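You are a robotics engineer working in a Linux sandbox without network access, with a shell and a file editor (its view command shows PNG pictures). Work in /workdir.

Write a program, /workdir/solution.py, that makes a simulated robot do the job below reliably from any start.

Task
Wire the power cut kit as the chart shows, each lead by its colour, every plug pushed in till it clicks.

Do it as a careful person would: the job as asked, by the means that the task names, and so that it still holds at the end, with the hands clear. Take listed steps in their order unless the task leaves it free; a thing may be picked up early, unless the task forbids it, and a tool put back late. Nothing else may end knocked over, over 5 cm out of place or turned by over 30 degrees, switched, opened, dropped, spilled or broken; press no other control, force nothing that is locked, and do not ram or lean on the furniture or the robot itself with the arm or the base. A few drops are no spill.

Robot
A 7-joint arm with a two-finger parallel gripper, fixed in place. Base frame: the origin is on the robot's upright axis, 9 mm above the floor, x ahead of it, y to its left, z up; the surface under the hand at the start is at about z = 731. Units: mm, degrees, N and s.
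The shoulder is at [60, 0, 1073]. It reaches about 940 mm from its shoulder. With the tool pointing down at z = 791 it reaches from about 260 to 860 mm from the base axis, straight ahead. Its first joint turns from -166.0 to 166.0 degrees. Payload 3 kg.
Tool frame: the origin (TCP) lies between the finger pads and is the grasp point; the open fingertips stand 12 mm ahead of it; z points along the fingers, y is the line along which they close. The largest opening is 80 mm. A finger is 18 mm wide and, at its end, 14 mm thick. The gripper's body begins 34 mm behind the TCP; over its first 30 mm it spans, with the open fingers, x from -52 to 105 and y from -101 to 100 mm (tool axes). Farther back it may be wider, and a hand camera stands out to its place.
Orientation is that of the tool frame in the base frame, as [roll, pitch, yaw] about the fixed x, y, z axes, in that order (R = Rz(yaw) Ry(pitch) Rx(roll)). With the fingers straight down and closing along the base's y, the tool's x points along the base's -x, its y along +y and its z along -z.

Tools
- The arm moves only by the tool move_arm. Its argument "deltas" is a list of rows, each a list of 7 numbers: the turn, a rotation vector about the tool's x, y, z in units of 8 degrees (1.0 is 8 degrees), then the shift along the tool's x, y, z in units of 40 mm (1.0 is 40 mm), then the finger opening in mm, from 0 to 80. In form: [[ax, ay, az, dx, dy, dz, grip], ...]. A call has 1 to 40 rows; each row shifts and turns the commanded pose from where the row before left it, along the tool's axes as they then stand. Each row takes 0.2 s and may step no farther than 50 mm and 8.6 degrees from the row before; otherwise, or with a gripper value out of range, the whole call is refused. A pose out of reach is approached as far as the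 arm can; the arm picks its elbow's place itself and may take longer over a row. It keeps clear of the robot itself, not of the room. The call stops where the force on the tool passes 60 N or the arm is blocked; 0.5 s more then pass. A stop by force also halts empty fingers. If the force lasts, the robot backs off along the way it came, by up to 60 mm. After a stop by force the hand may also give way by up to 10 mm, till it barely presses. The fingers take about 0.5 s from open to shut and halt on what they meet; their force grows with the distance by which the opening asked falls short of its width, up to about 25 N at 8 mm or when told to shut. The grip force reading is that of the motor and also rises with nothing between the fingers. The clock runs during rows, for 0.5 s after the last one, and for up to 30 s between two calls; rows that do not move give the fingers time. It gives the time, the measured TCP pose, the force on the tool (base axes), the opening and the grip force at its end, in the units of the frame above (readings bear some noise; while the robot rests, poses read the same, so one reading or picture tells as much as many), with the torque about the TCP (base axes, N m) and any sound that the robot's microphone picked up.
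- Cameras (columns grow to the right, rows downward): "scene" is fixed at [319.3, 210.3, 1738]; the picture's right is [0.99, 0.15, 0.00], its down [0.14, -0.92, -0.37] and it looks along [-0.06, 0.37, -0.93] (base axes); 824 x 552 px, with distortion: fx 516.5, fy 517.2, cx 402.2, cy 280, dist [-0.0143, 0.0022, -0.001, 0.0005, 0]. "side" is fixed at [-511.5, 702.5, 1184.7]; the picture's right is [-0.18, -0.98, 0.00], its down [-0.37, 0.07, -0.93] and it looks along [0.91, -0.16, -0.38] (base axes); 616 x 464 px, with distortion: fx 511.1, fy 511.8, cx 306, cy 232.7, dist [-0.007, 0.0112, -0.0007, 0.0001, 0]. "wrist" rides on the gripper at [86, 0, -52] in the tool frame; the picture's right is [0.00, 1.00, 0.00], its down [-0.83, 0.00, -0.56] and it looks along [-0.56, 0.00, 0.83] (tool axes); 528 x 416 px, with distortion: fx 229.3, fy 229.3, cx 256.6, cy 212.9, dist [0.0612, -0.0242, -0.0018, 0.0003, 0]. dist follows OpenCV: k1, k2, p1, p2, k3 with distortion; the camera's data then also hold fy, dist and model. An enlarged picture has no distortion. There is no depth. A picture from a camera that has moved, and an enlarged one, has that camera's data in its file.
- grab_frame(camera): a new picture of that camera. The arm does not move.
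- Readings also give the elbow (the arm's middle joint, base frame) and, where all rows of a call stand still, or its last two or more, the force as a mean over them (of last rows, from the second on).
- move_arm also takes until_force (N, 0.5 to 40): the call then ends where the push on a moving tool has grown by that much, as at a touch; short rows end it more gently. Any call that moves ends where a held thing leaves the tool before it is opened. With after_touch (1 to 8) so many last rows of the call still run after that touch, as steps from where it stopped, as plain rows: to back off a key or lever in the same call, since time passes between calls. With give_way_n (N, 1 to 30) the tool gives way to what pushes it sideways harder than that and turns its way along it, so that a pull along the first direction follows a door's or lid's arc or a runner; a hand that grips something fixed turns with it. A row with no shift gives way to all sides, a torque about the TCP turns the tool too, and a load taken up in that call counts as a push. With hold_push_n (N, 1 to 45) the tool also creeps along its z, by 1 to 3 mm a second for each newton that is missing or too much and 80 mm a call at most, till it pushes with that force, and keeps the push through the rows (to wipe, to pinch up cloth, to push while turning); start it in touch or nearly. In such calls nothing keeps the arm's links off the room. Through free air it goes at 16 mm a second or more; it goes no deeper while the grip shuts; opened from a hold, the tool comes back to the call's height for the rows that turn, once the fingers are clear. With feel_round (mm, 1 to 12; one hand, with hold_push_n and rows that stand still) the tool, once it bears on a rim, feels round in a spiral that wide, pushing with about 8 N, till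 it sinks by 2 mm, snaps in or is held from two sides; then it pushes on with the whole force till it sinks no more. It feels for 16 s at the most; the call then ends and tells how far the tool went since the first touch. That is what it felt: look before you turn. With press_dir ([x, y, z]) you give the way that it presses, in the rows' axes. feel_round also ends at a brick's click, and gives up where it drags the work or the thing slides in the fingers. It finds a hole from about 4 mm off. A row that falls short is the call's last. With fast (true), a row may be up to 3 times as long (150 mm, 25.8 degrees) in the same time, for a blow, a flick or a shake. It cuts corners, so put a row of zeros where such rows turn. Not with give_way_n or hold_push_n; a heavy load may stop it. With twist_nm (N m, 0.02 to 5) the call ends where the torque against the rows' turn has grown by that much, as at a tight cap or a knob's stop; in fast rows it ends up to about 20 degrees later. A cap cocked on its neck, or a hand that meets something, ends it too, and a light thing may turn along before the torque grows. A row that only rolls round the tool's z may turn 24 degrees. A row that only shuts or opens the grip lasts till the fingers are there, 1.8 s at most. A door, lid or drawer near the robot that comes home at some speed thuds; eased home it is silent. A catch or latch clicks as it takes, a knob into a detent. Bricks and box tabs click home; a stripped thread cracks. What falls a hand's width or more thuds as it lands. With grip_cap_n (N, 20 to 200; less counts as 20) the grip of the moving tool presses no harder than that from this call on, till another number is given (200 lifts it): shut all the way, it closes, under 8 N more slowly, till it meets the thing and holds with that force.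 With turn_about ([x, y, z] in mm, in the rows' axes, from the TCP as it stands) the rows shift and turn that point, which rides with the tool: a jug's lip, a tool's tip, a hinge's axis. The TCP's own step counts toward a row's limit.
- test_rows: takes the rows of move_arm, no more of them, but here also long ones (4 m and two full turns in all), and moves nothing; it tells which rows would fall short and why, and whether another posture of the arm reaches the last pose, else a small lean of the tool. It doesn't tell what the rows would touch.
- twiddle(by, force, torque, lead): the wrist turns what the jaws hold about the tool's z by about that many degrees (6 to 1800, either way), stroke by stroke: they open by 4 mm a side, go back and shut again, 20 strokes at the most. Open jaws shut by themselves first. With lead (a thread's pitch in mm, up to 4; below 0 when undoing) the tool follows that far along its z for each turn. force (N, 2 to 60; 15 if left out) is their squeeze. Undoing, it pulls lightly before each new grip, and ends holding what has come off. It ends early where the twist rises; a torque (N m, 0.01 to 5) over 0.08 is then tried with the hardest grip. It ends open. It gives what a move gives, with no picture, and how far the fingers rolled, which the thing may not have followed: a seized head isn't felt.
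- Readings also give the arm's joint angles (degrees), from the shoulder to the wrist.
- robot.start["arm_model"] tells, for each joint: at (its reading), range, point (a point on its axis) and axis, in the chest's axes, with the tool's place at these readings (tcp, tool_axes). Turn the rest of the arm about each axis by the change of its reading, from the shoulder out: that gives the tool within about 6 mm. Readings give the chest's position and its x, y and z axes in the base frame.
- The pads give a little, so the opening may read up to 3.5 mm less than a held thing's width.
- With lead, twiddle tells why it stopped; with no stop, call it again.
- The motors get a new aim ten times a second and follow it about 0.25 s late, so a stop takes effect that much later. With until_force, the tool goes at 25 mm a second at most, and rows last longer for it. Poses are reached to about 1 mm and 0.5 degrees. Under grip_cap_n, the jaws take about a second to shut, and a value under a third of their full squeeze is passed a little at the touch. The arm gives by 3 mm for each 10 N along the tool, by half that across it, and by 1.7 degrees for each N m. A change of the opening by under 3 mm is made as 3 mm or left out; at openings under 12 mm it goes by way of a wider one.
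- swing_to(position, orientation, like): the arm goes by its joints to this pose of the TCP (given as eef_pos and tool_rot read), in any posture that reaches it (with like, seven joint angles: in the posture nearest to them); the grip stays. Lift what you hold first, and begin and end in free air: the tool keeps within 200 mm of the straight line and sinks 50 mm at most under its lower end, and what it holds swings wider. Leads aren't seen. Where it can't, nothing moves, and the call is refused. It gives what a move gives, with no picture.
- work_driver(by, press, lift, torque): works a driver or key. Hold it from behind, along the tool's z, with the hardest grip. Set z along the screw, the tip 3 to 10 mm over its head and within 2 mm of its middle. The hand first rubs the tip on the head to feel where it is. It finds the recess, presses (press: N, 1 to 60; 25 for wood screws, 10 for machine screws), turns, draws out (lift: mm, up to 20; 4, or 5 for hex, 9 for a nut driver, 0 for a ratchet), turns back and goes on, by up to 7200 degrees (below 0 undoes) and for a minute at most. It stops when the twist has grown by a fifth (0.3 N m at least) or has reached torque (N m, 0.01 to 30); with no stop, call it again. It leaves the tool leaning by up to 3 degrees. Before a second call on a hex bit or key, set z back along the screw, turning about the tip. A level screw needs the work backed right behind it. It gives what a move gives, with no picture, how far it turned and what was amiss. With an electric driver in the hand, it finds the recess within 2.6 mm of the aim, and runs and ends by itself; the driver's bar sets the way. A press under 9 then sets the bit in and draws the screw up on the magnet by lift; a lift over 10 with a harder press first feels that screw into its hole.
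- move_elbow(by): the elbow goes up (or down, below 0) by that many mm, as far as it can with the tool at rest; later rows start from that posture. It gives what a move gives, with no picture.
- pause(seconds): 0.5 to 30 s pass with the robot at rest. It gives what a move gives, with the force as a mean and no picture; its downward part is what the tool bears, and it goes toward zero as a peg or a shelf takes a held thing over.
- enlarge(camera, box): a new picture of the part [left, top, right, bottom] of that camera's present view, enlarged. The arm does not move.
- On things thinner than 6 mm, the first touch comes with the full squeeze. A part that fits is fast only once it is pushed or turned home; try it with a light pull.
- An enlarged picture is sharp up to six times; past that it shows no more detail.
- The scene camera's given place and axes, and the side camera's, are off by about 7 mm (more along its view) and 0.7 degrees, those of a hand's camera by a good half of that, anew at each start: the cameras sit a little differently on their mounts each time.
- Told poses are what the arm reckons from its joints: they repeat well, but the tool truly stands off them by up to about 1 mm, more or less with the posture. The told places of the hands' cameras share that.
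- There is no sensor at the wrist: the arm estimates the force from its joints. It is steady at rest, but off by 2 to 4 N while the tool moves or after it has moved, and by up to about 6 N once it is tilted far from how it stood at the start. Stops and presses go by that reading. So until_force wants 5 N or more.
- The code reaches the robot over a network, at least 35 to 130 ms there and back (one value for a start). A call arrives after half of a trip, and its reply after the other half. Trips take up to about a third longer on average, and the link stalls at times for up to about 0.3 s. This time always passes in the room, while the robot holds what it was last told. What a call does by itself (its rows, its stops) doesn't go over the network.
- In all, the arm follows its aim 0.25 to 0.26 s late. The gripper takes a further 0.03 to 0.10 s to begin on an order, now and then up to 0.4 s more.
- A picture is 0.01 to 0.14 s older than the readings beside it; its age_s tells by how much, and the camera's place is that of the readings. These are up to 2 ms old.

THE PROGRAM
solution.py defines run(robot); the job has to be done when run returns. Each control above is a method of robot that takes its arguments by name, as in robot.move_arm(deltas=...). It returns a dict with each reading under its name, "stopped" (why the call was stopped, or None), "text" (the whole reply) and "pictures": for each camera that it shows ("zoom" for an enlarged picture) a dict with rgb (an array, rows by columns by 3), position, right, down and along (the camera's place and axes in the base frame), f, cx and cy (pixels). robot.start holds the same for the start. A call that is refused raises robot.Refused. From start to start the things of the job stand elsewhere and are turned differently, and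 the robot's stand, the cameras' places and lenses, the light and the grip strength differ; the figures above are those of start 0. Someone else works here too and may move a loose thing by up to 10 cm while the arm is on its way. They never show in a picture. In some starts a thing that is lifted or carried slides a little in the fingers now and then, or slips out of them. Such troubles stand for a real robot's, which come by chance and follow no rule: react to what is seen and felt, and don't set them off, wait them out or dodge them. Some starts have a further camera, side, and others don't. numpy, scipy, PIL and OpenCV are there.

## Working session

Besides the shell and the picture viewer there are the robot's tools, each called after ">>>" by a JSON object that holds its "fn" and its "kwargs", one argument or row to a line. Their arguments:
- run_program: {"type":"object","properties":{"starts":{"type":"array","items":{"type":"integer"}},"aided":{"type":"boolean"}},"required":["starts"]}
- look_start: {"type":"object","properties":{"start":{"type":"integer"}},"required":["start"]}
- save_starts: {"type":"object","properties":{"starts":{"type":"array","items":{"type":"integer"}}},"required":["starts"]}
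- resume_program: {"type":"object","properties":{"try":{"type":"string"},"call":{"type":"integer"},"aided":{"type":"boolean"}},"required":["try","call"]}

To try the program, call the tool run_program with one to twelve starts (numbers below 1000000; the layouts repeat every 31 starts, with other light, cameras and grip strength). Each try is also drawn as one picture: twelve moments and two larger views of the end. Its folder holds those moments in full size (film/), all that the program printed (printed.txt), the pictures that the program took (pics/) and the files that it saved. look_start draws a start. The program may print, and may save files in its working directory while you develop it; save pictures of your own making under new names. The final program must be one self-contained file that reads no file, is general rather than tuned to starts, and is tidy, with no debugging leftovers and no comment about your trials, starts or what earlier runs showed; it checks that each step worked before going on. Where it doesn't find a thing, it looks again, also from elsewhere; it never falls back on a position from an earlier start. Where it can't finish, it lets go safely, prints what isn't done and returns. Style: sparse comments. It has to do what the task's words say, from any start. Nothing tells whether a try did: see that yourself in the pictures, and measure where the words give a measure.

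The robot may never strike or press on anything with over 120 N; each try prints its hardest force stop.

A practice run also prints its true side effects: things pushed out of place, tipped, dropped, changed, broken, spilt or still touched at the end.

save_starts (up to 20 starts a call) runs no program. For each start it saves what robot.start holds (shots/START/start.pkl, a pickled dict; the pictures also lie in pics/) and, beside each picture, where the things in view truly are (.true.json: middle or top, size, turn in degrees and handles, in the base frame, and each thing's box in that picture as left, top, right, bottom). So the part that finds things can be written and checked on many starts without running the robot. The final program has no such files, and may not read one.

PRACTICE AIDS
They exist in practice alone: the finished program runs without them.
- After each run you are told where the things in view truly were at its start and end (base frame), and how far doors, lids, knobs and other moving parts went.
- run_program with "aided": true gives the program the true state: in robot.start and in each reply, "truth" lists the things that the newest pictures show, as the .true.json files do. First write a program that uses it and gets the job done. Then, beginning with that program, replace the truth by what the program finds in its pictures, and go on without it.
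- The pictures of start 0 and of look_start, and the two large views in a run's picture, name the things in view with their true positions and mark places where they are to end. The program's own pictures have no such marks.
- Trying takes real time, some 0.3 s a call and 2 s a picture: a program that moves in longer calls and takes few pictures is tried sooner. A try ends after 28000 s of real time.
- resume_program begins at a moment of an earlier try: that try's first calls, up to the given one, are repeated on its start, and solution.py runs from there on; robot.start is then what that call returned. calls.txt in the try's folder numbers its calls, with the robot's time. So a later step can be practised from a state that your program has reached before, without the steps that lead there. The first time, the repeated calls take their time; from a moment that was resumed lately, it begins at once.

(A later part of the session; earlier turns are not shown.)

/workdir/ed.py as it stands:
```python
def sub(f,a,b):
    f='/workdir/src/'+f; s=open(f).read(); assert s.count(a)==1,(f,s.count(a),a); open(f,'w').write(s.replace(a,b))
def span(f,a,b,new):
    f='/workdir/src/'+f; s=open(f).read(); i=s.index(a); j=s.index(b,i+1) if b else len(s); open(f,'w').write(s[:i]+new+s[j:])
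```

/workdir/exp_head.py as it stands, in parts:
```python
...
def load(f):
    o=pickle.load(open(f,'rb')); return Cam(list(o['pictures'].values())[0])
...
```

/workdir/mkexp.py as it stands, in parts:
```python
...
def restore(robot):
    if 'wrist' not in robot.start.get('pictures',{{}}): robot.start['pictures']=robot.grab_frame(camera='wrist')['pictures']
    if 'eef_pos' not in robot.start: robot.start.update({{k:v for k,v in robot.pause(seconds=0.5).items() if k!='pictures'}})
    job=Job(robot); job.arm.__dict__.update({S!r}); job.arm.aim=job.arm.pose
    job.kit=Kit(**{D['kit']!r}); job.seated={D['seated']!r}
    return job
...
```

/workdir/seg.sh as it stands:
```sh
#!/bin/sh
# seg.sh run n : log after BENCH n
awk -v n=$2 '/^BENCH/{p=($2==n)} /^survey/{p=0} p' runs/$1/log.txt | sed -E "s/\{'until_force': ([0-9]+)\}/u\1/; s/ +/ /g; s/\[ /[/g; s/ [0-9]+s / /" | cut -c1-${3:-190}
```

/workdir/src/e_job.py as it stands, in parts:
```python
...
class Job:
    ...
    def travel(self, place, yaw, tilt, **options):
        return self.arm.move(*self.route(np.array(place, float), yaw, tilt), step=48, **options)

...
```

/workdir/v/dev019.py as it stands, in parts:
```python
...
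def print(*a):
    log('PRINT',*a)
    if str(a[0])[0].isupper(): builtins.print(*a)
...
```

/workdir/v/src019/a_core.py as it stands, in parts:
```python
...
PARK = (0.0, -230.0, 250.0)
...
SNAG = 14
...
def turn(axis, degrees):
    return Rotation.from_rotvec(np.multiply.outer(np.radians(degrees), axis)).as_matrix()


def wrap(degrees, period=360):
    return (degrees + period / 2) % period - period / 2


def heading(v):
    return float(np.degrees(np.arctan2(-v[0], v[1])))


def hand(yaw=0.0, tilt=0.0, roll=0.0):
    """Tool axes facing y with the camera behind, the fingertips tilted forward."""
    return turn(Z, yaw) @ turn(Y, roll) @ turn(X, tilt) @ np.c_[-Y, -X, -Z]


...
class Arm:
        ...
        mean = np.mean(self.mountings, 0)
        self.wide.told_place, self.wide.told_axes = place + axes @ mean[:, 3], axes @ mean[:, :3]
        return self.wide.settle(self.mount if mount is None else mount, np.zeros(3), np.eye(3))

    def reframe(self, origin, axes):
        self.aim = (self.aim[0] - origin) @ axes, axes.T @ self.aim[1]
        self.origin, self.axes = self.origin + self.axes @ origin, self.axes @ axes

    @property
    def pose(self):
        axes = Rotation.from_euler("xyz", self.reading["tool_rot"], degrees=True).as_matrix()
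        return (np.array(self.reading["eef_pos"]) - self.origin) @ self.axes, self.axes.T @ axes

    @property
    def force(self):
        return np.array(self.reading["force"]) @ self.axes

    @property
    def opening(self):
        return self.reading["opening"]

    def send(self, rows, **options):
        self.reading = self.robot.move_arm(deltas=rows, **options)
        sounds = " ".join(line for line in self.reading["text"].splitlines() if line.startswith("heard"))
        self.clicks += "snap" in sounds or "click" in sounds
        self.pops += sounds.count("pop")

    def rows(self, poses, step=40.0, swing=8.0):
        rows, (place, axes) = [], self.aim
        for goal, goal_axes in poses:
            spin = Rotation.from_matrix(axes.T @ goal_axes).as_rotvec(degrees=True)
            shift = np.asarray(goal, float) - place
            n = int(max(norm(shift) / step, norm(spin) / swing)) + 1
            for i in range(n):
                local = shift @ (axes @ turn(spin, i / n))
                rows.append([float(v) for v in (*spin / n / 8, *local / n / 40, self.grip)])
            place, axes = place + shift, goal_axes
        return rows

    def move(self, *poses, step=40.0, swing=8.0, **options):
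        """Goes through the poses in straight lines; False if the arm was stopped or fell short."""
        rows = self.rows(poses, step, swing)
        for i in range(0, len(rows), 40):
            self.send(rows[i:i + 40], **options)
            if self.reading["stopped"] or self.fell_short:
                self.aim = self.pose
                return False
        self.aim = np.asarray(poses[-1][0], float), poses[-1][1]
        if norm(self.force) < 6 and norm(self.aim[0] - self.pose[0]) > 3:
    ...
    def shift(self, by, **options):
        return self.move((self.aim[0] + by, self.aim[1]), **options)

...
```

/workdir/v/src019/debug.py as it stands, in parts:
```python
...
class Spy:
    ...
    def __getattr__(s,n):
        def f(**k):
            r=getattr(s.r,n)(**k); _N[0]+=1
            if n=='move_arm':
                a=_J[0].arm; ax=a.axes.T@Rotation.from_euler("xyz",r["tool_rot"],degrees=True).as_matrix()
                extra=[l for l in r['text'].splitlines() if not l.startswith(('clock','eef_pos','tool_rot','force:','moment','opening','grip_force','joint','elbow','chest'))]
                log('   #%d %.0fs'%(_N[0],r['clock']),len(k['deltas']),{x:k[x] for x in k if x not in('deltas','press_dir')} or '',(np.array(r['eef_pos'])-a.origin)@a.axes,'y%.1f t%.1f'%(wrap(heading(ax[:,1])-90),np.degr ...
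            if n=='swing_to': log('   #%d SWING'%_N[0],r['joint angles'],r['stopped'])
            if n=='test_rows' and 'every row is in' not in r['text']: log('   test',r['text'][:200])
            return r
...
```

```bash
cd /workdir && grep -n -m1 -B6 -A14 "out of reach" runs/020_start153/log.txt | sed -E "s/ +/ /g" | cut -c1-330
```

```text
147- #170 232s 1 [ -0.4 -37.3 68.7] y0.2 t29.2 F [-0.6 1.3 -0.6] o 33.7 J45,42,21,104 
148- #171 234s 1 {'until_force': 9} [ 0.2 -45.5 100.3] y0.2 t29.2 F [-0.6 3.5 -1.5] o 33.7 J38,39,29,107 
149-survey
150- test would fall short: row 6, 7, 8, 9, 10, 11, 12 (row 6: joint 5, 6 at its end (1 is at the shoulder); short by 11.0 mm and 1.0 degrees; another posture of the arm reaches the last pose)
151- test would fall short: row 6, 7, 8, 9, 10, 11 (row 6: joint 5, 6 at its end (1 is at the shoulder); short by 23.0 mm and 2.0 degrees; another posture of the arm reaches the last pose)
152- test would fall short: row 6, 7, 8, 9, 10, 11 (row 6: joint 5, 6 at its end (1 is at the shoulder); short by 11.0 mm and 1.0 degrees; another posture of the arm reaches the last pose)
153: #175 236s 9 [-201. -146.9 136.6] y0.4 t17.4 F [0.5 0.8 0.9] o 79.9 J79,34,2,163 out of reach, approached as far as the arm can: row 6 (row 6: joint 5, 6 at its end (1 is at the shoulder); short by 33.0 mm and 2.0 degrees)
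154- #176 237s 3 [-199.9 -148.2 145.1] y0.3 t17.8 F [0.2 1. 1.2] o 79.9 J78,33,2,163 out of reach, approached as far as the arm can: row 1 (row 1: joint 5, 6 at its end (1 is at the shoulder); short by 29.0 mm and 1.0 degrees)
155- #177 238s 6 [-182.1 -155.6 152.4] y0.4 t17.1 F [1.1 2.6 0.9] o 79.9 J76,30,4,163 out of reach, approached as far as the arm can: row 1 (row 1: joint 5, 6 at its end (1 is at the shoulder); short by 20.0 mm and 2.0 degrees)
156-PRINT the arm could not change its posture
157- #178 239s 4 [-192.1 -160.6 152.2] y0.4 t17.1 F [ 0.2 -1.4 -0.1] o 79.9 J77,30,4,162 out of reach, approached as far as the arm can: row 1 (row 1: joint 5, 6 at its end (1 is at the shoulder); short by 33.0 mm and 2.0 degrees)
158- #180 240s 4 [-193.3 -160.5 151. ] y0.4 t17.1 F [ 0.3 -0.9 0.6] o 79.9 J77,30,4,162 out of reach, approached as far as the arm can: row 1 (row 1: joint 5, 6 at its end (1 is at the shoulder); short by 34.0 mm and 7.0 degrees)
159- #181 241s 3 [-192.4 -161.5 160.6] y0.4 t17.5 F [-0.3 1.7 0.9] o 79.9 J77,29,4,162 out of reach, approached as far as the arm can: row 1 (row 1: joint 5, 6 at its end (1 is at the shoulder); short by 23.0 mm and 1.0 degrees)
160- #182 242s 5 [-181.8 -166.3 164.6] y0.8 t17.0 F [1.2 2. 1.2] o 79.9 J74,27,5,163 out of reach, approached as far as the arm can: row 1 (row 1: joint 5, 6 at its end (1 is at the shoulder); short by 33.0 mm and 3.0 degrees)
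161-PRINT the arm could not change its posture
162- #183 243s 4 [-183.3 -165.7 163.4] y0.8 t17.0 F [2. 1. 0.9] o 79.9 J74,28,5,163 out of reach, approached as far as the arm can: row 1 (row 1: joint 5, 6 at its end (1 is at the shoulder); short by 36.0 mm and 7.0 degrees)
163- #185 244s 2 [-186. -171.3 163.1] y0.8 t17.0 F [0.3 0.6 0.1] o 79.9 J75,27,5,162 out of reach, approached as far as the arm can: row 1 (row 1: joint 5, 6 at its end (1 is at the shoulder); short by 24.0 mm and 4.0 degrees)
164- #186 245s 3 [-185. -171.9 171.1] y0.8 t17.4 F [0.1 0.7 1. ] o 79.9 J75,26,6,162 out of reach, approached as far as the arm can: row 1 (row 1: joint 5, 6 at its end (1 is at the shoulder); short by 21.0 mm and 1.0 degrees)
165- #187 245s 5 [-175.6 -175.4 173.6] y0.8 t17.0 F [-0.2 2.2 1.6] o 79.9 J73,25,6,163 out of reach, approached as far as the arm can: row 1 (row 1: joint 5, 6 at its end (1 is at the shoulder); short by 31.0 mm and 3.0 degrees)
166-PRINT the arm could not change its posture
167- #188 246s 2 [-178.4 -179.7 172.1] y0.8 t17.0 F [-0.7 -0.3 1. ] o 79.9 J74,25,6,162 out of reach, approached as far as the arm can: row 1 (row 1: joint 5, 6 at its end (1 is at the shoulder); short by 23.0 mm and 4.0 degrees)
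```

```bash
cd /workdir && for d in runs/020_start*; do echo $d $(stat -c %y $d/solution.py | cut -c12-19) $(stat -c %y $d/bench01.pkl | cut -c12-19) $(stat -c %y $d/bench05.pkl | cut -c12-19) $(stat -c %y $d/bench09.pkl | cut -c12-19) $(stat -c %y $d/log.txt | cut -c12-19) $(ls $d/pics | wc -l); done; dmesg 2>&1 | grep -i -E "oom|killed" | tail -12 | cut -c1-220; ps aux --sort=-rss | head -5 | cut -c1-200
```

```text
runs/020_start142 10:50:38 10:51:51 10:59:36 11:05:14 11:23:58 266
runs/020_start144 10:51:30 10:52:37 11:00:00 11:04:49 11:31:58 346
runs/020_start145 10:51:29 10:52:39 10:59:38 11:06:06 11:26:49 286
runs/020_start147 10:51:39 10:52:54 11:00:12 11:06:42 11:26:18 266
runs/020_start148 10:49:33 10:50:45 10:58:32 11:05:49 11:31:03 326
runs/020_start149 10:50:29 10:51:50 10:59:21 11:07:33 11:12:15 228
runs/020_start150 10:49:37 10:50:51 11:00:31 11:08:35 11:12:08 242
runs/020_start151 10:50:27 10:51:41 10:58:32 11:04:15 11:16:29 286
runs/020_start152 10:50:39 10:51:54 10:59:57 11:07:01 11:32:26 346
runs/020_start153 10:49:39 10:50:48 10:59:03 11:05:36 11:27:01 306
runs/020_start154 10:49:37 10:50:48 10:58:43 11:04:14 11:27:06 326
runs/020_start155 10:51:32 10:52:47 11:00:04 11:06:40 11:12:23 254
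USER       PID %CPU %MEM    VSZ   RSS TTY      STAT START   TIME COMMAND
root         1  0.7  0.3  65600 13676 ?        S<Ll 06:52   2:11 /process_api --firecracker-init --addr 0.0.0.0:2024 --max-ws-buffer-size 32768 --block-local-connections --log-vsock-port 5002 --contro
agent    15692  0.0  0.1   7112  4208 ?        R    11:36   0:00 ps aux --sort=-rss
agent      514  0.0  0.0   6048  3488 ?        Ss   06:52   0:00 bash /dev/fd/3
```

```bash
cd /workdir && python3 -c "
import pickle
s=pickle.load(open('shots/0/start.pkl','rb'));print(s['arm_model']);print({k:v for k,v in s.items() if k not in('pictures','arm_model','text','truth')})"; ./seg.sh 020_start153 4; ./seg.sh 020_start150 1 260; ./seg.sh 020_start150 2 300
```

```text
{'at': [92.84, 4.25, 0.11, 121.02, -0.01, 54.75, 92.99], 'range': [[-164.0, 164.0], [-99.0, 99.0], [-164.0, 164.0], [6.0, 174.0], [-164.0, 164.0], [-33.0, 179.0], [-209.0, 119.0]], 'point': [[60.0, 0.0, 0.0], [60.0, 0.0, 0.0], [58.8, 23.4, 315.1], [54.6, 105.6, 309.0], [35.9, 466.2, 154.6], [35.9, 466.2, 154.6], [31.4, 554.1, 47.6]], 'axis': [[0.0, 0.0, 1.0], [-0.9988, -0.0496, 0.0], [-0.0037, 0.0741, 0.9972], [-0.9987, -0.0516, 0.0001], [-0.0422, 0.8153, -0.5775], [-0.9987, -0.0517, 0.0], [0.0, -0.0003, -1.0]], 'slides': [False, False, False, False, False, False, False], 'tcp': [31.4, 554.0, -52.4], 'tool_axes': [[-1.0, 0.0005, 0.0], [0.0005, 1.0, -0.0003], [0.0, -0.0003, -1.0]]}
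{'stopped': None, 'clock': 0.0, 'eef_pos': [31.5, 554.0, 1020.4], 'tool_rot': [-180.0, 0.0, -180.0], 'force': [0.0, 0.0, 0.0], 'moment': [0.0, 0.0, 0.0], 'opening': 80.1, 'grip_force': 0.1, 'joint angles': [92.8, 4.3, 0.1, 121.0, 0.0, 54.7, 93.0], 'elbow': [54.9, 106.1, 1381.9], 'chest position': [0.2, -0.0, 1073.0], 'chest axes': [[1.0, -0.0001, 0.0], [0.0001, 1.0, 0.0], [0.0, 0.0, 1.0]]}
BENCH 4 9 views 8 loose 2 seated
choose
CHOSE hub lamp white [142.1 -151. 5.8] yaw 14 pitch 0 roll 0 w 12.5 mis 0.71 | grip [142.8 -162.9 15.4] yaw -4 tilt 29 o 22 cost 71 
take
 #155 7 [143.7 -163. 85.7] y-4.6 t29.5 F [0.9 0.6 1. ] o 22.5 J58,24,-12,123 
ABOVE shift [-0.1 -0. -0. ]
 #157 2 u9 [144. -162.5 23.9] y-4.5 t29.4 F [0.1 1.1 1.4] o 22.5 J63,34,-17,134 
 #158 5 u9 [142.2 -162.5 15.4] y-4.5 t29.1 F [-0.6 1.9 0.2] o 22.5 J64,36,-18,135 
 #159 1 [142.2 -162.5 15.4] y-4.5 t29.1 F [-0.6 1.8 -0.6] o 11.8 J64,36,-18,135 
plug_in hub lamp
 #160 2 u14 [142.1 -162.2 67.5] y-4.5 t29.1 F [1. 0.4 1.1] o 11.8 J61,27,-14,126 
 #161 5 u14 [-0.1 -48.4 67.4] y-0.0 t29.0 F [1. 1.4 0.3] o 11.8 J52,39,13,108 
 #162 1 u14 [-0.5 -42.7 49.7] y0.0 t29.0 F [2. 0.7 0.9] o 11.8 J56,42,8,108 
 #163 1 [-0.6 -38.4 49.3] y-0.0 t29.0 F [-0.2 1.1 0.3] o 11.8 J54,43,11,107 
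 #164 1 [-0.4 -38.1 50.7] y-0.0 t29.0 F [-0.3 1.7 0.2] o 11.8 J53,43,11,106 
 #165 1 [-0.4 -38.1 50.5] y-0.0 t29.0 F [-0.2 1.3 0.5] o 11.8 J54,43,11,107 
 #166 14 u6 [-0.5 -33.9 49.1] y0.0 t29.0 F [-1.5 4.1 -2.5] o 11.8 J51,44,14,105 STOP 
 #167 27 u34 [-0.5 -27.2 49.2] y-0.3 t28.5 F [-0.4 -1.6 -0.4] o 11.8 J43,47,23,105 STOP heard: snap
PUSH [-0. -24.5 50.3] True
let_go
 #168 1 [-0.3 -26.5 49.7] y0.2 t28.9 F [-0.6 2.9 -0.1] o 19.7 J44,46,22,104 
 #169 1 u9 [-0.2 -37.3 68.6] y0.2 t28.9 F [0.2 2.4 -0.9] o 19.7 J43,43,24,105 
 #170 1 [-0.4 -37.3 68.7] y0.2 t29.2 F [-0.6 1.3 -0.6] o 33.7 J45,42,21,104 
 #171 1 u9 [0.2 -45.5 100.3] y0.2 t29.2 F [-0.6 3.5 -1.5] o 33.7 J38,39,29,107 
BENCH 1 9 views 10 loose 0 seated
sockets [[-287.3 -178.2 -80.6 -40.2 -0. 40.3 80.6 157.1 225.8 315.4]
 [1. -0.3 -0.2 -0.3 -0. 0.1 0.4 1.3 1.4 -0.9]
 [38.8 39. 38.9 39. 39. 39. 38.9 38.9 38.9 41.7]] mount [0.6 -1.8 2.1 -0.4 -0.2 0.4]
touch_table
 #41 11 [-17.6 -50.6 70.4] y0.0 t20.0 F [-1.6 -0.9 1.2] o 14.1 J79,36,-21,51 
 #42 2 u9 [-18.8 -49.8 22.2] y0.0 t20.0 F [-0.2 0.5 1.9] o 14.1 J74,42,-14,56 
 #43 21 u6 [-18.8 -50.1 14.9] y0.0 t19.9 F [-1.1 -1. 2. ] o 14.1 J73,43,-13,57 STOP 
 #44 2 [-18.6 -51.2 82.8] y0.0 t19.9 F [0.4 0.9 -0.1] o 14.1 J81,34,-23,49 
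choose
CHOSE solar panel yellow [-91.4 -137.4 5.8] yaw 28 pitch 0 roll 0 w 12.5 mis 0.46 | grip [-85.8 -148. 15.4] yaw 28 tilt 29 o 25 cost 0 
take
 #46 4 [-85.3 -148. 85.8] y28.0 t29.1 F [-2.3 -0.3 0.8] o 25.2 J15,37,54,60 
ABOVE shift [-0.7 -0. -0. ]
 #48 2 u9 [-86.7 -148.5 23.4] y28.0 t29.2 F [-1.5 0.4 2.9] o 25.2 J17,49,49,44 
 #49 4 u9 [-86.2 -148.5 15.2] y28.0 t29.2 F [-1.6 -0.3 3.3] o 25.2 J18,49,46,41 
 #50 1 [-85.5 -148.5 14.9] y27.5 t28.7 F [-2.4 0.1 2.8] o 11.5 J19,49,46,42 
plug_in solar panel
 #51 2 u14 [-86.4 -148.7 68.3] y27.5 t28.7 F [-1.4 0.4 2. ] o 11.5 J20,36,47,48 
 #52 5 u14 [-140.5 -186.1 68. ] y-0.1 t14.3 F [0.7 -0. 0.9] o 11.5 J46,39,35,120 
 #53 4 u14 [-273.3 -186.3 66.1] y0.1 t15.1 F [-0.1 0.2 0.9] o 11.5 J86,44,0,163 out of reach, approached as far as the arm can: row 4 (row 4: joint 5, 6 at its end (1 is at the shoulder); short by 14.0 mm and 1.0 degrees)
PRINT the lead caught on something
lay_down
 #54 1 u14 [-273.3 -185.9 60.1] y0.1 t15.1 F [-0.1 0.4 1.3] o 11.5 J86,45,0,162 
 #55 5 u14 [-103.1 -114.5 60.3] y-0.0 t29.0 F [-0.6 0.8 1.9] o 11.5 J83,37,-12,140 
 #56 2 u9 [-103.3 -114. 16.2] y0.1 t29.1 F [-0.5 0.3 1.9] o 11.5 J88,43,-18,141 
let_go
 #57 1 [-103.1 -114.1 16.2] y0.1 t29.0 F [-0.4 0.2 2. ] o 19.6 J88,43,-18,141 
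 #58 1 u9 [-103.4 -125.2 35. ] y0.1 t29.0 F [-1.1 -0. 0.9] o 19.6 J89,40,-18,141 
 #59 1 [-103.5 -125.1 35. ] y0.1 t29.0 F [-1.1 0.1 0.7] o 33.7 J89,40,-18,141 
 #60 2 u9 [-103.1 -132.6 100.2] y0.1 t29.0 F [-0.4 -0.2 0.8] o 33.7 J83,29,-10,135 
BENCH 2 9 views 10 loose 0 seated
choose
 test would fall short: row 8 (row 8: joint 6, 7 at its end (1 is at the shoulder); short by 22.0 mm and 1.0 degrees; another posture of the arm reaches the last pose)
CHOSE weather radio green [282.9 -34.1 5.8] yaw 14 pitch 0 roll 6 w 11.2 mis 0.42 | grip [285.1 -45.9 15.5] yaw 8 tilt 29 o 26 cost 6 
take
 #116 6 [284.1 -46. 84.3] y8.3 t28.6 F [-1.4 -0.3 1.6] o 26.3 J0,59,35,160 
ABOVE shift [-1.4 -1.2 -0.1]
 #118 2 u9 [282.9 -47.4 23.7] y8.1 t28.8 F [-0.6 0.4 2.2] o 26.3 J0,66,38,151 
 #119 5 u9 [284.2 -46.9 15.6] y8.2 t29.0 F [-1.4 1.1 3.2] o 26.3 J-3,68,44,138 
 #120 1 [284.2 -46.9 15.5] y8.2 t29.0 F [-2. 1.4 3. ] o 12.2 J-3,68,44,138 
plug_in weather radio
 #121 2 u14 [284.2 -47.7 67.7] y8.2 t29.0 F [-0.3 -0.5 1.6] o 12.2 J-4,63,44,143 
 #122 2 u14 [315.5 -49.5 67.6] y0.0 t29.0 F [-0.9 1. 0.6] o 12.2 J-4,63,44,138 
 #123 1 u14 [316. -43.2 51.4] y0.1 t29.0 F [-1.1 0.6 3.4] o 12.2 J-3,66,44,137 
 #124 1 [316. -39.6 51.3] y0.1 t29.1 F [-0.6 -0.2 2.9] o 12.2 J-3,67,44,137 
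 #125 1 [316.2 -39.9 51.3] y0.1 t29.0 F [-0.6 -0. 2.7] o 12.2 J-3,67,44,137 
 #126 1 [314.7 -39.3 52. ] y0.1 t29.0 F [-1.1 -0.2 1.1] o 12.2 J-3,66,44,137 
 #127 14 u6 [314.7 -36.4 50.7] y0.1 t28.9 F [-1. 1.4 -0.1] o 12.2 J0,66,38,146 STOP 
 #128 28 u34 [315.1 -31.2 52.6] y-0.4 t27.8 F [-1.1 -0.7 1.4] o 12.2 J6,65,28,160 STOP 
 #129 6 [315.1 -31.2 52.6] y-0.4 t27.8 F [-1.5 0.2 2.4] o 12.2 J6,65,28,160 
 #130 10 [315.1 -31.2 52.5] y-0.4 t27.9 F [-1.6 0.4 2.6] o 12.2 J6,65,28,160 
 #131 12 [315.1 -31.3 52.6] y-0.4 t27.8 F [-1.5 0.2 2.4] o 12.2 J6,65,28,160 
 #132 13 [315.1 -31.3 52.6] y-0.4 t27.8 F [-1.6 -0.2 2.5] o 12.2 J6,65,28,160 
 #133 13 [315.1 -31.3 52.6] y-0.4 t27.8 F [-1.7 -0. 2.2] o 12.2 J6,65,28,160 
 #134 14 [315.1 -31.4 52.5] y-0.4 t27.8 F [-1.5 -0.5 2.7] o 12.2 J6,65,28,160 
 #135 13 [315.1 -31.4 52.6] y-0.4 t27.8 F [-1.6 -0.8 2.4] o 12.2 J6,65,28,160 
 #136 13 [315.1 -31.4 52.6] y-0.4 t27.8 F [-1.5 -1. 2.5] o 12.2 J6,65,28,160 
 #137 13 [315.4 -29.8 47.8] y0.2 t36.8 F [-3.8 -3.7 6.3] o 12.2 J-6,64,43,139 STOP heard: snap | stops so far: 1, the hardest at 61 N | stopped in row 13: the force on the tool passed its limit at 61 N (the readings are from after the stop); the commanded pose is now the measured one
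PUSH [315.4 -25.4 51.8] True
let_go
 #138 1 [315.3 -29.9 47.7] y0.0 t36.9 F [-1.7 0.9 3.3] o 20.4 J-5,64,43,139 stops so far: 1, the hardest at 61 N
 #139 1 u9 [315.7 -42.5 63.7] y0.0 t36.9 F [-1.3 1.5 0.6] o 20.4 J-8,60,44,139 stops so far: 1, the hardest at 61 N
 #140 1 [315.9 -42.1 64.5] y0.0 t36.9 F [-1.4 1.1 1.5] o 34.4 J-8,60,44,139 stops so far: 1, the hardest at 61 N
 #141 1 u9 [316.3 -50.5 99. ] y0.1 t36.9 F [-0.9 1.5 1.3] o 34.4 J-12,57,49,134 stops so far: 1, the hardest at 61 N
```

```bash
cd /workdir && sed -n 172,180p runs/020_start153/calls.txt && cat mkexp.py && cat > v/e1.py <<'E'
def fk(model,q):
    R,p=np.eye(3),np.zeros(3); axs=[]
    for at,a,pt,ax in zip(model['at'],q,model['point'],model['axis']):
        axs.append(R@ax); r=turn(np.array(ax),a-at); p=p+R@(pt-r@pt); R=R@r
    return p+R@model['tcp'],R,axs
def run(robot):
    r=robot.start; q=np.array(r['joint angles']); print(q,'arm_model' in r)
    for like in ([q[0],4,0,121,0,54,q[6]],[*q[:4],q[4]-180,7,q[6]+180],[*q[:4],q[4]-180,7,q[6]-180]):
        try:
            x=robot.swing_to(position=r['eef_pos'],orientation=r['tool_rot'],like=[float(v) for v in like]); print(x['text']); break
        except robot.Refused as e: print('refused',e)
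E
cat src/a_core.py v/e1.py > solution.py
```

```text
172 234.3 s test_rows
173 234.4 s test_rows
174 234.5 s test_rows
175 236.5 s move_arm
176 237.3 s move_arm
177 238.1 s move_arm
178 239.0 s move_arm
179 239.1 s grab_frame
180 240.1 s move_arm
# mkexp.py runs/X/benchNN.pkl body.py -> solution.py with restore(robot)
from off import *
import os
D=pickle.load(open(sys.argv[1],'rb')); a=D['arm']; w={k:(np.zeros(0) if k=='rgb' else v) for k,v in D['wide'].items() if k!='layers'}
np.set_printoptions(precision=8)
S=dict(origin=a['origin'],axes=a['axes'],mount=a['mount'],mountings=[np.mean(a['mountings'],0)])
open('v/exp.py','w').write(f'''
from numpy import array,float32
def restore(robot):
    if 'wrist' not in robot.start.get('pictures',{{}}): robot.start['pictures']=robot.grab_frame(camera='wrist')['pictures']
    if 'eef_pos' not in robot.start: robot.start.update({{k:v for k,v in robot.pause(seconds=0.5).items() if k!='pictures'}})
    job=Job(robot); job.arm.__dict__.update({S!r}); job.arm.aim=job.arm.pose
    job.kit=Kit(**{D['kit']!r}); job.seated={D['seated']!r}
    return job
'''+open(sys.argv[2]).read())
os.system('./build.sh src/debug.py v/exp.py')
```

>>> {"fn": "resume_program", "kwargs": {
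  "try": "020_start153",
  "call": 175
}}

```text
start 153: the program ran to its end; ended at 243 s after 2 calls; force stops 0; side effects: none; picture: runs/021_start153/film.png
truly, at the start (base frame, mm): yellow lead middle [273.0, 386.0, 736.0]; yellow plug middle [271.0, 485.0, 738.0], turned -42.0 degrees; yellow plug middle [370.0, 444.0, 738.0], turned -25.0 degrees; red lead middle [60.0, 576.0, 735.0]; red plug middle [84.0, 695.0, 738.0], turned -40.0 degrees; red plug middle [179.0, 571.0, 738.0], turned -72.0 degrees; white lead middle [506.0, 254.0, 736.0]; white plug middle [467.0, 335.0, 738.0], turned -22.0 degrees; white plug middle [596.0, 347.0, 738.0], turned -14.0 degrees; blue lead middle [357.0, 382.0, 735.0]; blue plug middle [365.0, 473.0, 738.0], turned -49.0 degrees; blue plug middle [450.0, 444.0, 738.0], turned -19.0 degrees; green lead middle [544.0, 262.0, 735.0]; green plug middle [495.0, 360.0, 738.0], turned -13.0 degrees; green plug middle [654.0, 333.0, 738.0], turned -33.0 degrees
truly, at the end (base frame, mm): yellow lead middle [239.0, 575.0, 758.0]; yellow plug middle [207.0, 701.0, 772.0], turned -37.0 degrees; yellow plug middle [368.0, 580.0, 772.0], turned -37.0 degrees; red lead middle [62.0, 577.0, 735.0]; red plug middle [84.0, 695.0, 738.0], turned -40.0 degrees; red plug middle [183.0, 576.0, 738.0], turned -70.0 degrees; white lead middle [434.0, 398.0, 748.0]; white plug middle [435.0, 530.0, 772.0], turned -37.0 degrees; white plug middle [570.0, 355.0, 739.0], turned -72.0 degrees; blue lead middle [357.0, 385.0, 735.0]; blue plug middle [351.0, 490.0, 738.0], turned -36.0 degrees; blue plug middle [450.0, 444.0, 738.0], turned -19.0 degrees; green lead middle [551.0, 264.0, 735.0]; green plug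 middle [523.0, 366.0, 738.0], turned -23.0 degrees; green plug middle [651.0, 331.0, 738.0], turned -30.0 degrees
[  79.3   34.5    2.1   98.2  163.3  -32.8 -140. ] True
refused it found no way there; nothing moved
clock: 243.1
eef_pos: [194.7, 542.9, 869.2]
tool_rot: [179.8, 17.5, -126.3]
force: [1.0, -0.5, 1.3]
moment: [0.04, 0.19, -0.21]
opening: 79.9
grip_force: 0.2
joint angles: [52.3, 19.0, 20.6, 133.2, -44.4, 16.4, 58.5]
elbow: [145.0, 157.0, 1346.8]
chest position: [-0.1, -0.1, 1072.9]
chest axes: [[1.0, 0.0, 0.0], [0.0, 1.0, 0.0], [0.0, 0.0, 1.0]]
```

```bash
cd /workdir && cat > v/p2.py <<'E'
from ed import *
sub('a_core.py','''    @property
    def wound_up(self):
        return abs(self.reading["joint angles"][2]) > 65

    def unwind(self):
        """Takes the twist out of the upper arm, ending at the same tool pose."""
        like = list(self.robot.start["joint angles"])
        like[0] = heading(self.reading["eef_pos"]) + 90
        like[6] = self.reading["joint angles"][6]
''','''    @property
    def joints(self):
        return self.reading["joint angles"]

    def joint_axis(self, index):
        model, spin = self.robot.start["arm_model"], np.eye(3)
        for axis, at, angle in zip(model["axis"][:index], model["at"], self.joints):
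            spin = spin @ turn(np.array(axis), angle - at)
        return spin @ model["axis"][index] @ self.axes

    def right_wrist(self):
        """Turns the tool about its TCP till the wrist is well away from flipping over."""
        for _ in range(12):
            roll, bend = self.joints[4:6]
            if abs(roll) < 80 and bend > 0:
                return
            spin = turn(self.joint_axis(5), 10) if bend < 3 else turn(self.joint_axis(4), -25 * np.sign(roll))
            place, axes = self.aim
            lean = Rotation.from_rotvec(np.cross(axes[:, 2], spin @ axes[:, 2])).as_matrix()
            if not self.move((place, lean @ axes), until_force=SNAG):
                return

    @property
    def wound_up(self):
        return abs(self.joints[2]) > 65 or abs(self.joints[4]) > 120

    def unwind(self):
        """Takes the twist out of the arm, ending at the same upright tool pose."""
        like = list(self.robot.start["joint angles"])
        bearing = heading(self.reading["eef_pos"])
        like[0] = bearing + 90
        like[6] = wrap(bearing - heading(self.axes @ self.pose[1][:, 1]) + 135) - 45
''')
sub('debug.py',"'J%d,%d,%d,%d'%tuple(r['joint angles'][i] for i in (0,1,2,4))","'J%d,%d,%d,%d,%d,%d'%tuple(r['joint angles'][i] for i in (0,1,2,4,5,6))")
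E
PYTHONPATH=. python3 v/p2.py; grep -n "like" src/a_core.py; cat > v/e1.py <<'E'
def run(robot):
    job=restore(robot); a=job.arm
    J=lambda: '(%d|%d,%d)'%(a.joints[2],*a.joints[4:6])
    def right():
        n=_N[0]; worst=[0]; old=a.send
        def send(*x,**k): old(*x,**k); worst.append(np.degrees(np.arccos(-a.pose[1][2,2])))
        a.send=send; a.right_wrist(); a.send=old
        return 'n%d lean%d %s'%(_N[0]-n,max(worst),J())
    print('A',J(),right(),a.move((a.aim[0],hand(0,0))),J())
    job.travel(PARK,0,0); print('P',a.joints); a.unwind(); print('P',a.joints, wrap(heading(a.reading["eef_pos"]) - heading(a.axes @ a.pose[1][:, 1]) + 135) - 45)
    rng=np.random.default_rng(0)
    for i in range(22):
        x,y,yaw=rng.uniform(-220,80),rng.uniform(-200,-120),rng.uniform(-25,25)
        job.travel((x,y,85),yaw,8); s=J(); ok=a.move(((x,y,85),hand(yaw,29)),((x,y,60),hand(yaw,29))); a.shift(8*Z)
        print('T %d %d %d'%(x,y,yaw),s,ok,J(),right(),a.move((a.aim[0],hand(yaw,8))),J())
        if a.wound_up: job.unwind()
E
python3 mkexp.py runs/020_start153/bench04.pkl v/e1.py
```

```text
269:        like = list(self.robot.start["joint angles"])
271:        like[0] = bearing + 90
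272:        like[6] = wrap(bearing - heading(self.axes @ self.pose[1][:, 1]) + 135) - 45
275:                                               orientation=self.reading["tool_rot"], like=like)
```

>>> {"fn": "resume_program", "kwargs": {
  "try": "020_start153",
  "call": 175
}}

```text
start 153: the program ran to its end; ended at 392 s after 140 calls; force stops 0; side effects: none; picture: runs/022_start153/film.png
truly, at the start (base frame, mm): yellow lead middle [273.0, 386.0, 736.0]; yellow plug middle [271.0, 485.0, 738.0], turned -42.0 degrees; yellow plug middle [370.0, 444.0, 738.0], turned -25.0 degrees; red lead middle [60.0, 576.0, 735.0]; red plug middle [84.0, 695.0, 738.0], turned -40.0 degrees; red plug middle [179.0, 571.0, 738.0], turned -72.0 degrees; white lead middle [506.0, 254.0, 736.0]; white plug middle [467.0, 335.0, 738.0], turned -22.0 degrees; white plug middle [596.0, 347.0, 738.0], turned -14.0 degrees; blue lead middle [357.0, 382.0, 735.0]; blue plug middle [365.0, 473.0, 738.0], turned -49.0 degrees; blue plug middle [450.0, 444.0, 738.0], turned -19.0 degrees; green lead middle [544.0, 262.0, 735.0]; green plug middle [495.0, 360.0, 738.0], turned -13.0 degrees; green plug middle [654.0, 333.0, 738.0], turned -33.0 degrees
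truly, at the end (base frame, mm): yellow lead middle [239.0, 575.0, 758.0]; yellow plug middle [207.0, 701.0, 772.0], turned -37.0 degrees; yellow plug middle [368.0, 580.0, 772.0], turned -37.0 degrees; red lead middle [62.0, 577.0, 735.0]; red plug middle [84.0, 695.0, 738.0], turned -40.0 degrees; red plug middle [183.0, 576.0, 738.0], turned -70.0 degrees; white lead middle [434.0, 398.0, 748.0]; white plug middle [435.0, 530.0, 772.0], turned -37.0 degrees; white plug middle [570.0, 355.0, 739.0], turned -72.0 degrees; blue lead middle [357.0, 385.0, 735.0]; blue plug middle [351.0, 490.0, 738.0], turned -36.0 degrees; blue plug middle [450.0, 444.0, 738.0], turned -19.0 degrees; green lead middle [551.0, 264.0, 735.0]; green plug middle [523.0, 366.0, 738.0], turned -23.0 degrees; green plug middle [651.0, 331.0, 738.0], turned -30.0 degrees
A (2|163,-32) n8 lean43 (11|76,5) True (-25|15,36)
P [93.0, -15.5, -38.3, 146.6, -12.7, 46.3, 11.1]
P [93.0, -15.5, -38.3, 146.6, -12.7, 46.3, 11.1] -4.293572565573129
T -28 -178 -22 (-28|21,13) True (-27|21,-18) n2 lean20 (-39|21,14) True (-27|27,11)
T -215 -134 20 (-14|15,19) True (5|20,-16) n2 lean19 (-2|21,15) True (-10|15,17)
T -38 -141 2 (-14|18,14) True (10|20,-23) n2 lean19 (0|22,9) True (-11|14,12)
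T 60 -134 -24 (-20|17,16) True (-19|17,-17) n2 lean19 (-27|16,14) True (-20|21,14)
T 37 -197 11 (-5|17,9) True (48|29,-29) n2 lean24 (46|28,4) True (1|10,6)
T -167 -130 2 (-9|3,18) True (-23|1,-15) n1 lean20 (-24|1,0) True (-10|7,16)
T -130 -166 -23 (-21|8,16) True (-43|1,-7) n1 lean24 (-45|1,8) True (-20|9,14)
T -182 -146 7 (-9|4,17) True (-17|2,-17) n2 lean19 (-20|3,14) True (-10|9,15)
T -35 -169 24 (0|10,12) True (41|21,-22) n2 lean23 (39|18,10) True (5|2,10)
T 74 -145 7 (1|5,13) True (26|8,-20) n2 lean20 (24|10,11) True (5|-1,11)
T -13 -168 -18 (-9|-2,11) True (-36|-6,-20) n2 lean22 (-39|-5,12) True (-13|6,9)
T -3 -157 -9 (-10|4,12) True (-16|4,-23) n2 lean19 (-20|5,9) True (-11|10,10)
T -74 -128 21 (0|4,15) True (22|8,-18) n2 lean20 (21|7,13) True (5|-2,13)
T -112 -154 -8 (-8|-1,14) True (-35|-7,-16) n2 lean22 (-36|-4,15) True (-13|7,13)
T -41 -172 -5 (-11|7,11) True (-15|7,-24) n2 lean19 (-21|7,8) True (-12|12,9)
T 47 -181 6 (-4|13,10) True (33|18,-26) n2 lean21 (31|17,6) True (1|2,8)
T -194 -133 14 (0|-4,18) True (-14|-6,-16) n2 lean19 (-13|-6,15) True (-2|0,16)
T -148 -129 -22 (-17|6,20) True (-40|-3,-4) n1 lean25 (-41|-3,11) True (-16|7,18)
T -119 -187 -2 (-11|2,11) True (-27|1,-22) n2 lean20 (-32|2,11) True (-14|11,10)
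T 18 -181 -22 (-20|14,11) True (-24|14,-21) n2 lean20 (-35|15,11) True (-21|21,9)
T -98 -184 -20 (-26|15,14) True (-37|14,-13) n1 lean21 (-42|14,2) True (-23|17,12)
T -45 -176 8 (-10|14,11) True (20|18,-26) n2 lean19 (15|18,6) True (-3|8,8)
```

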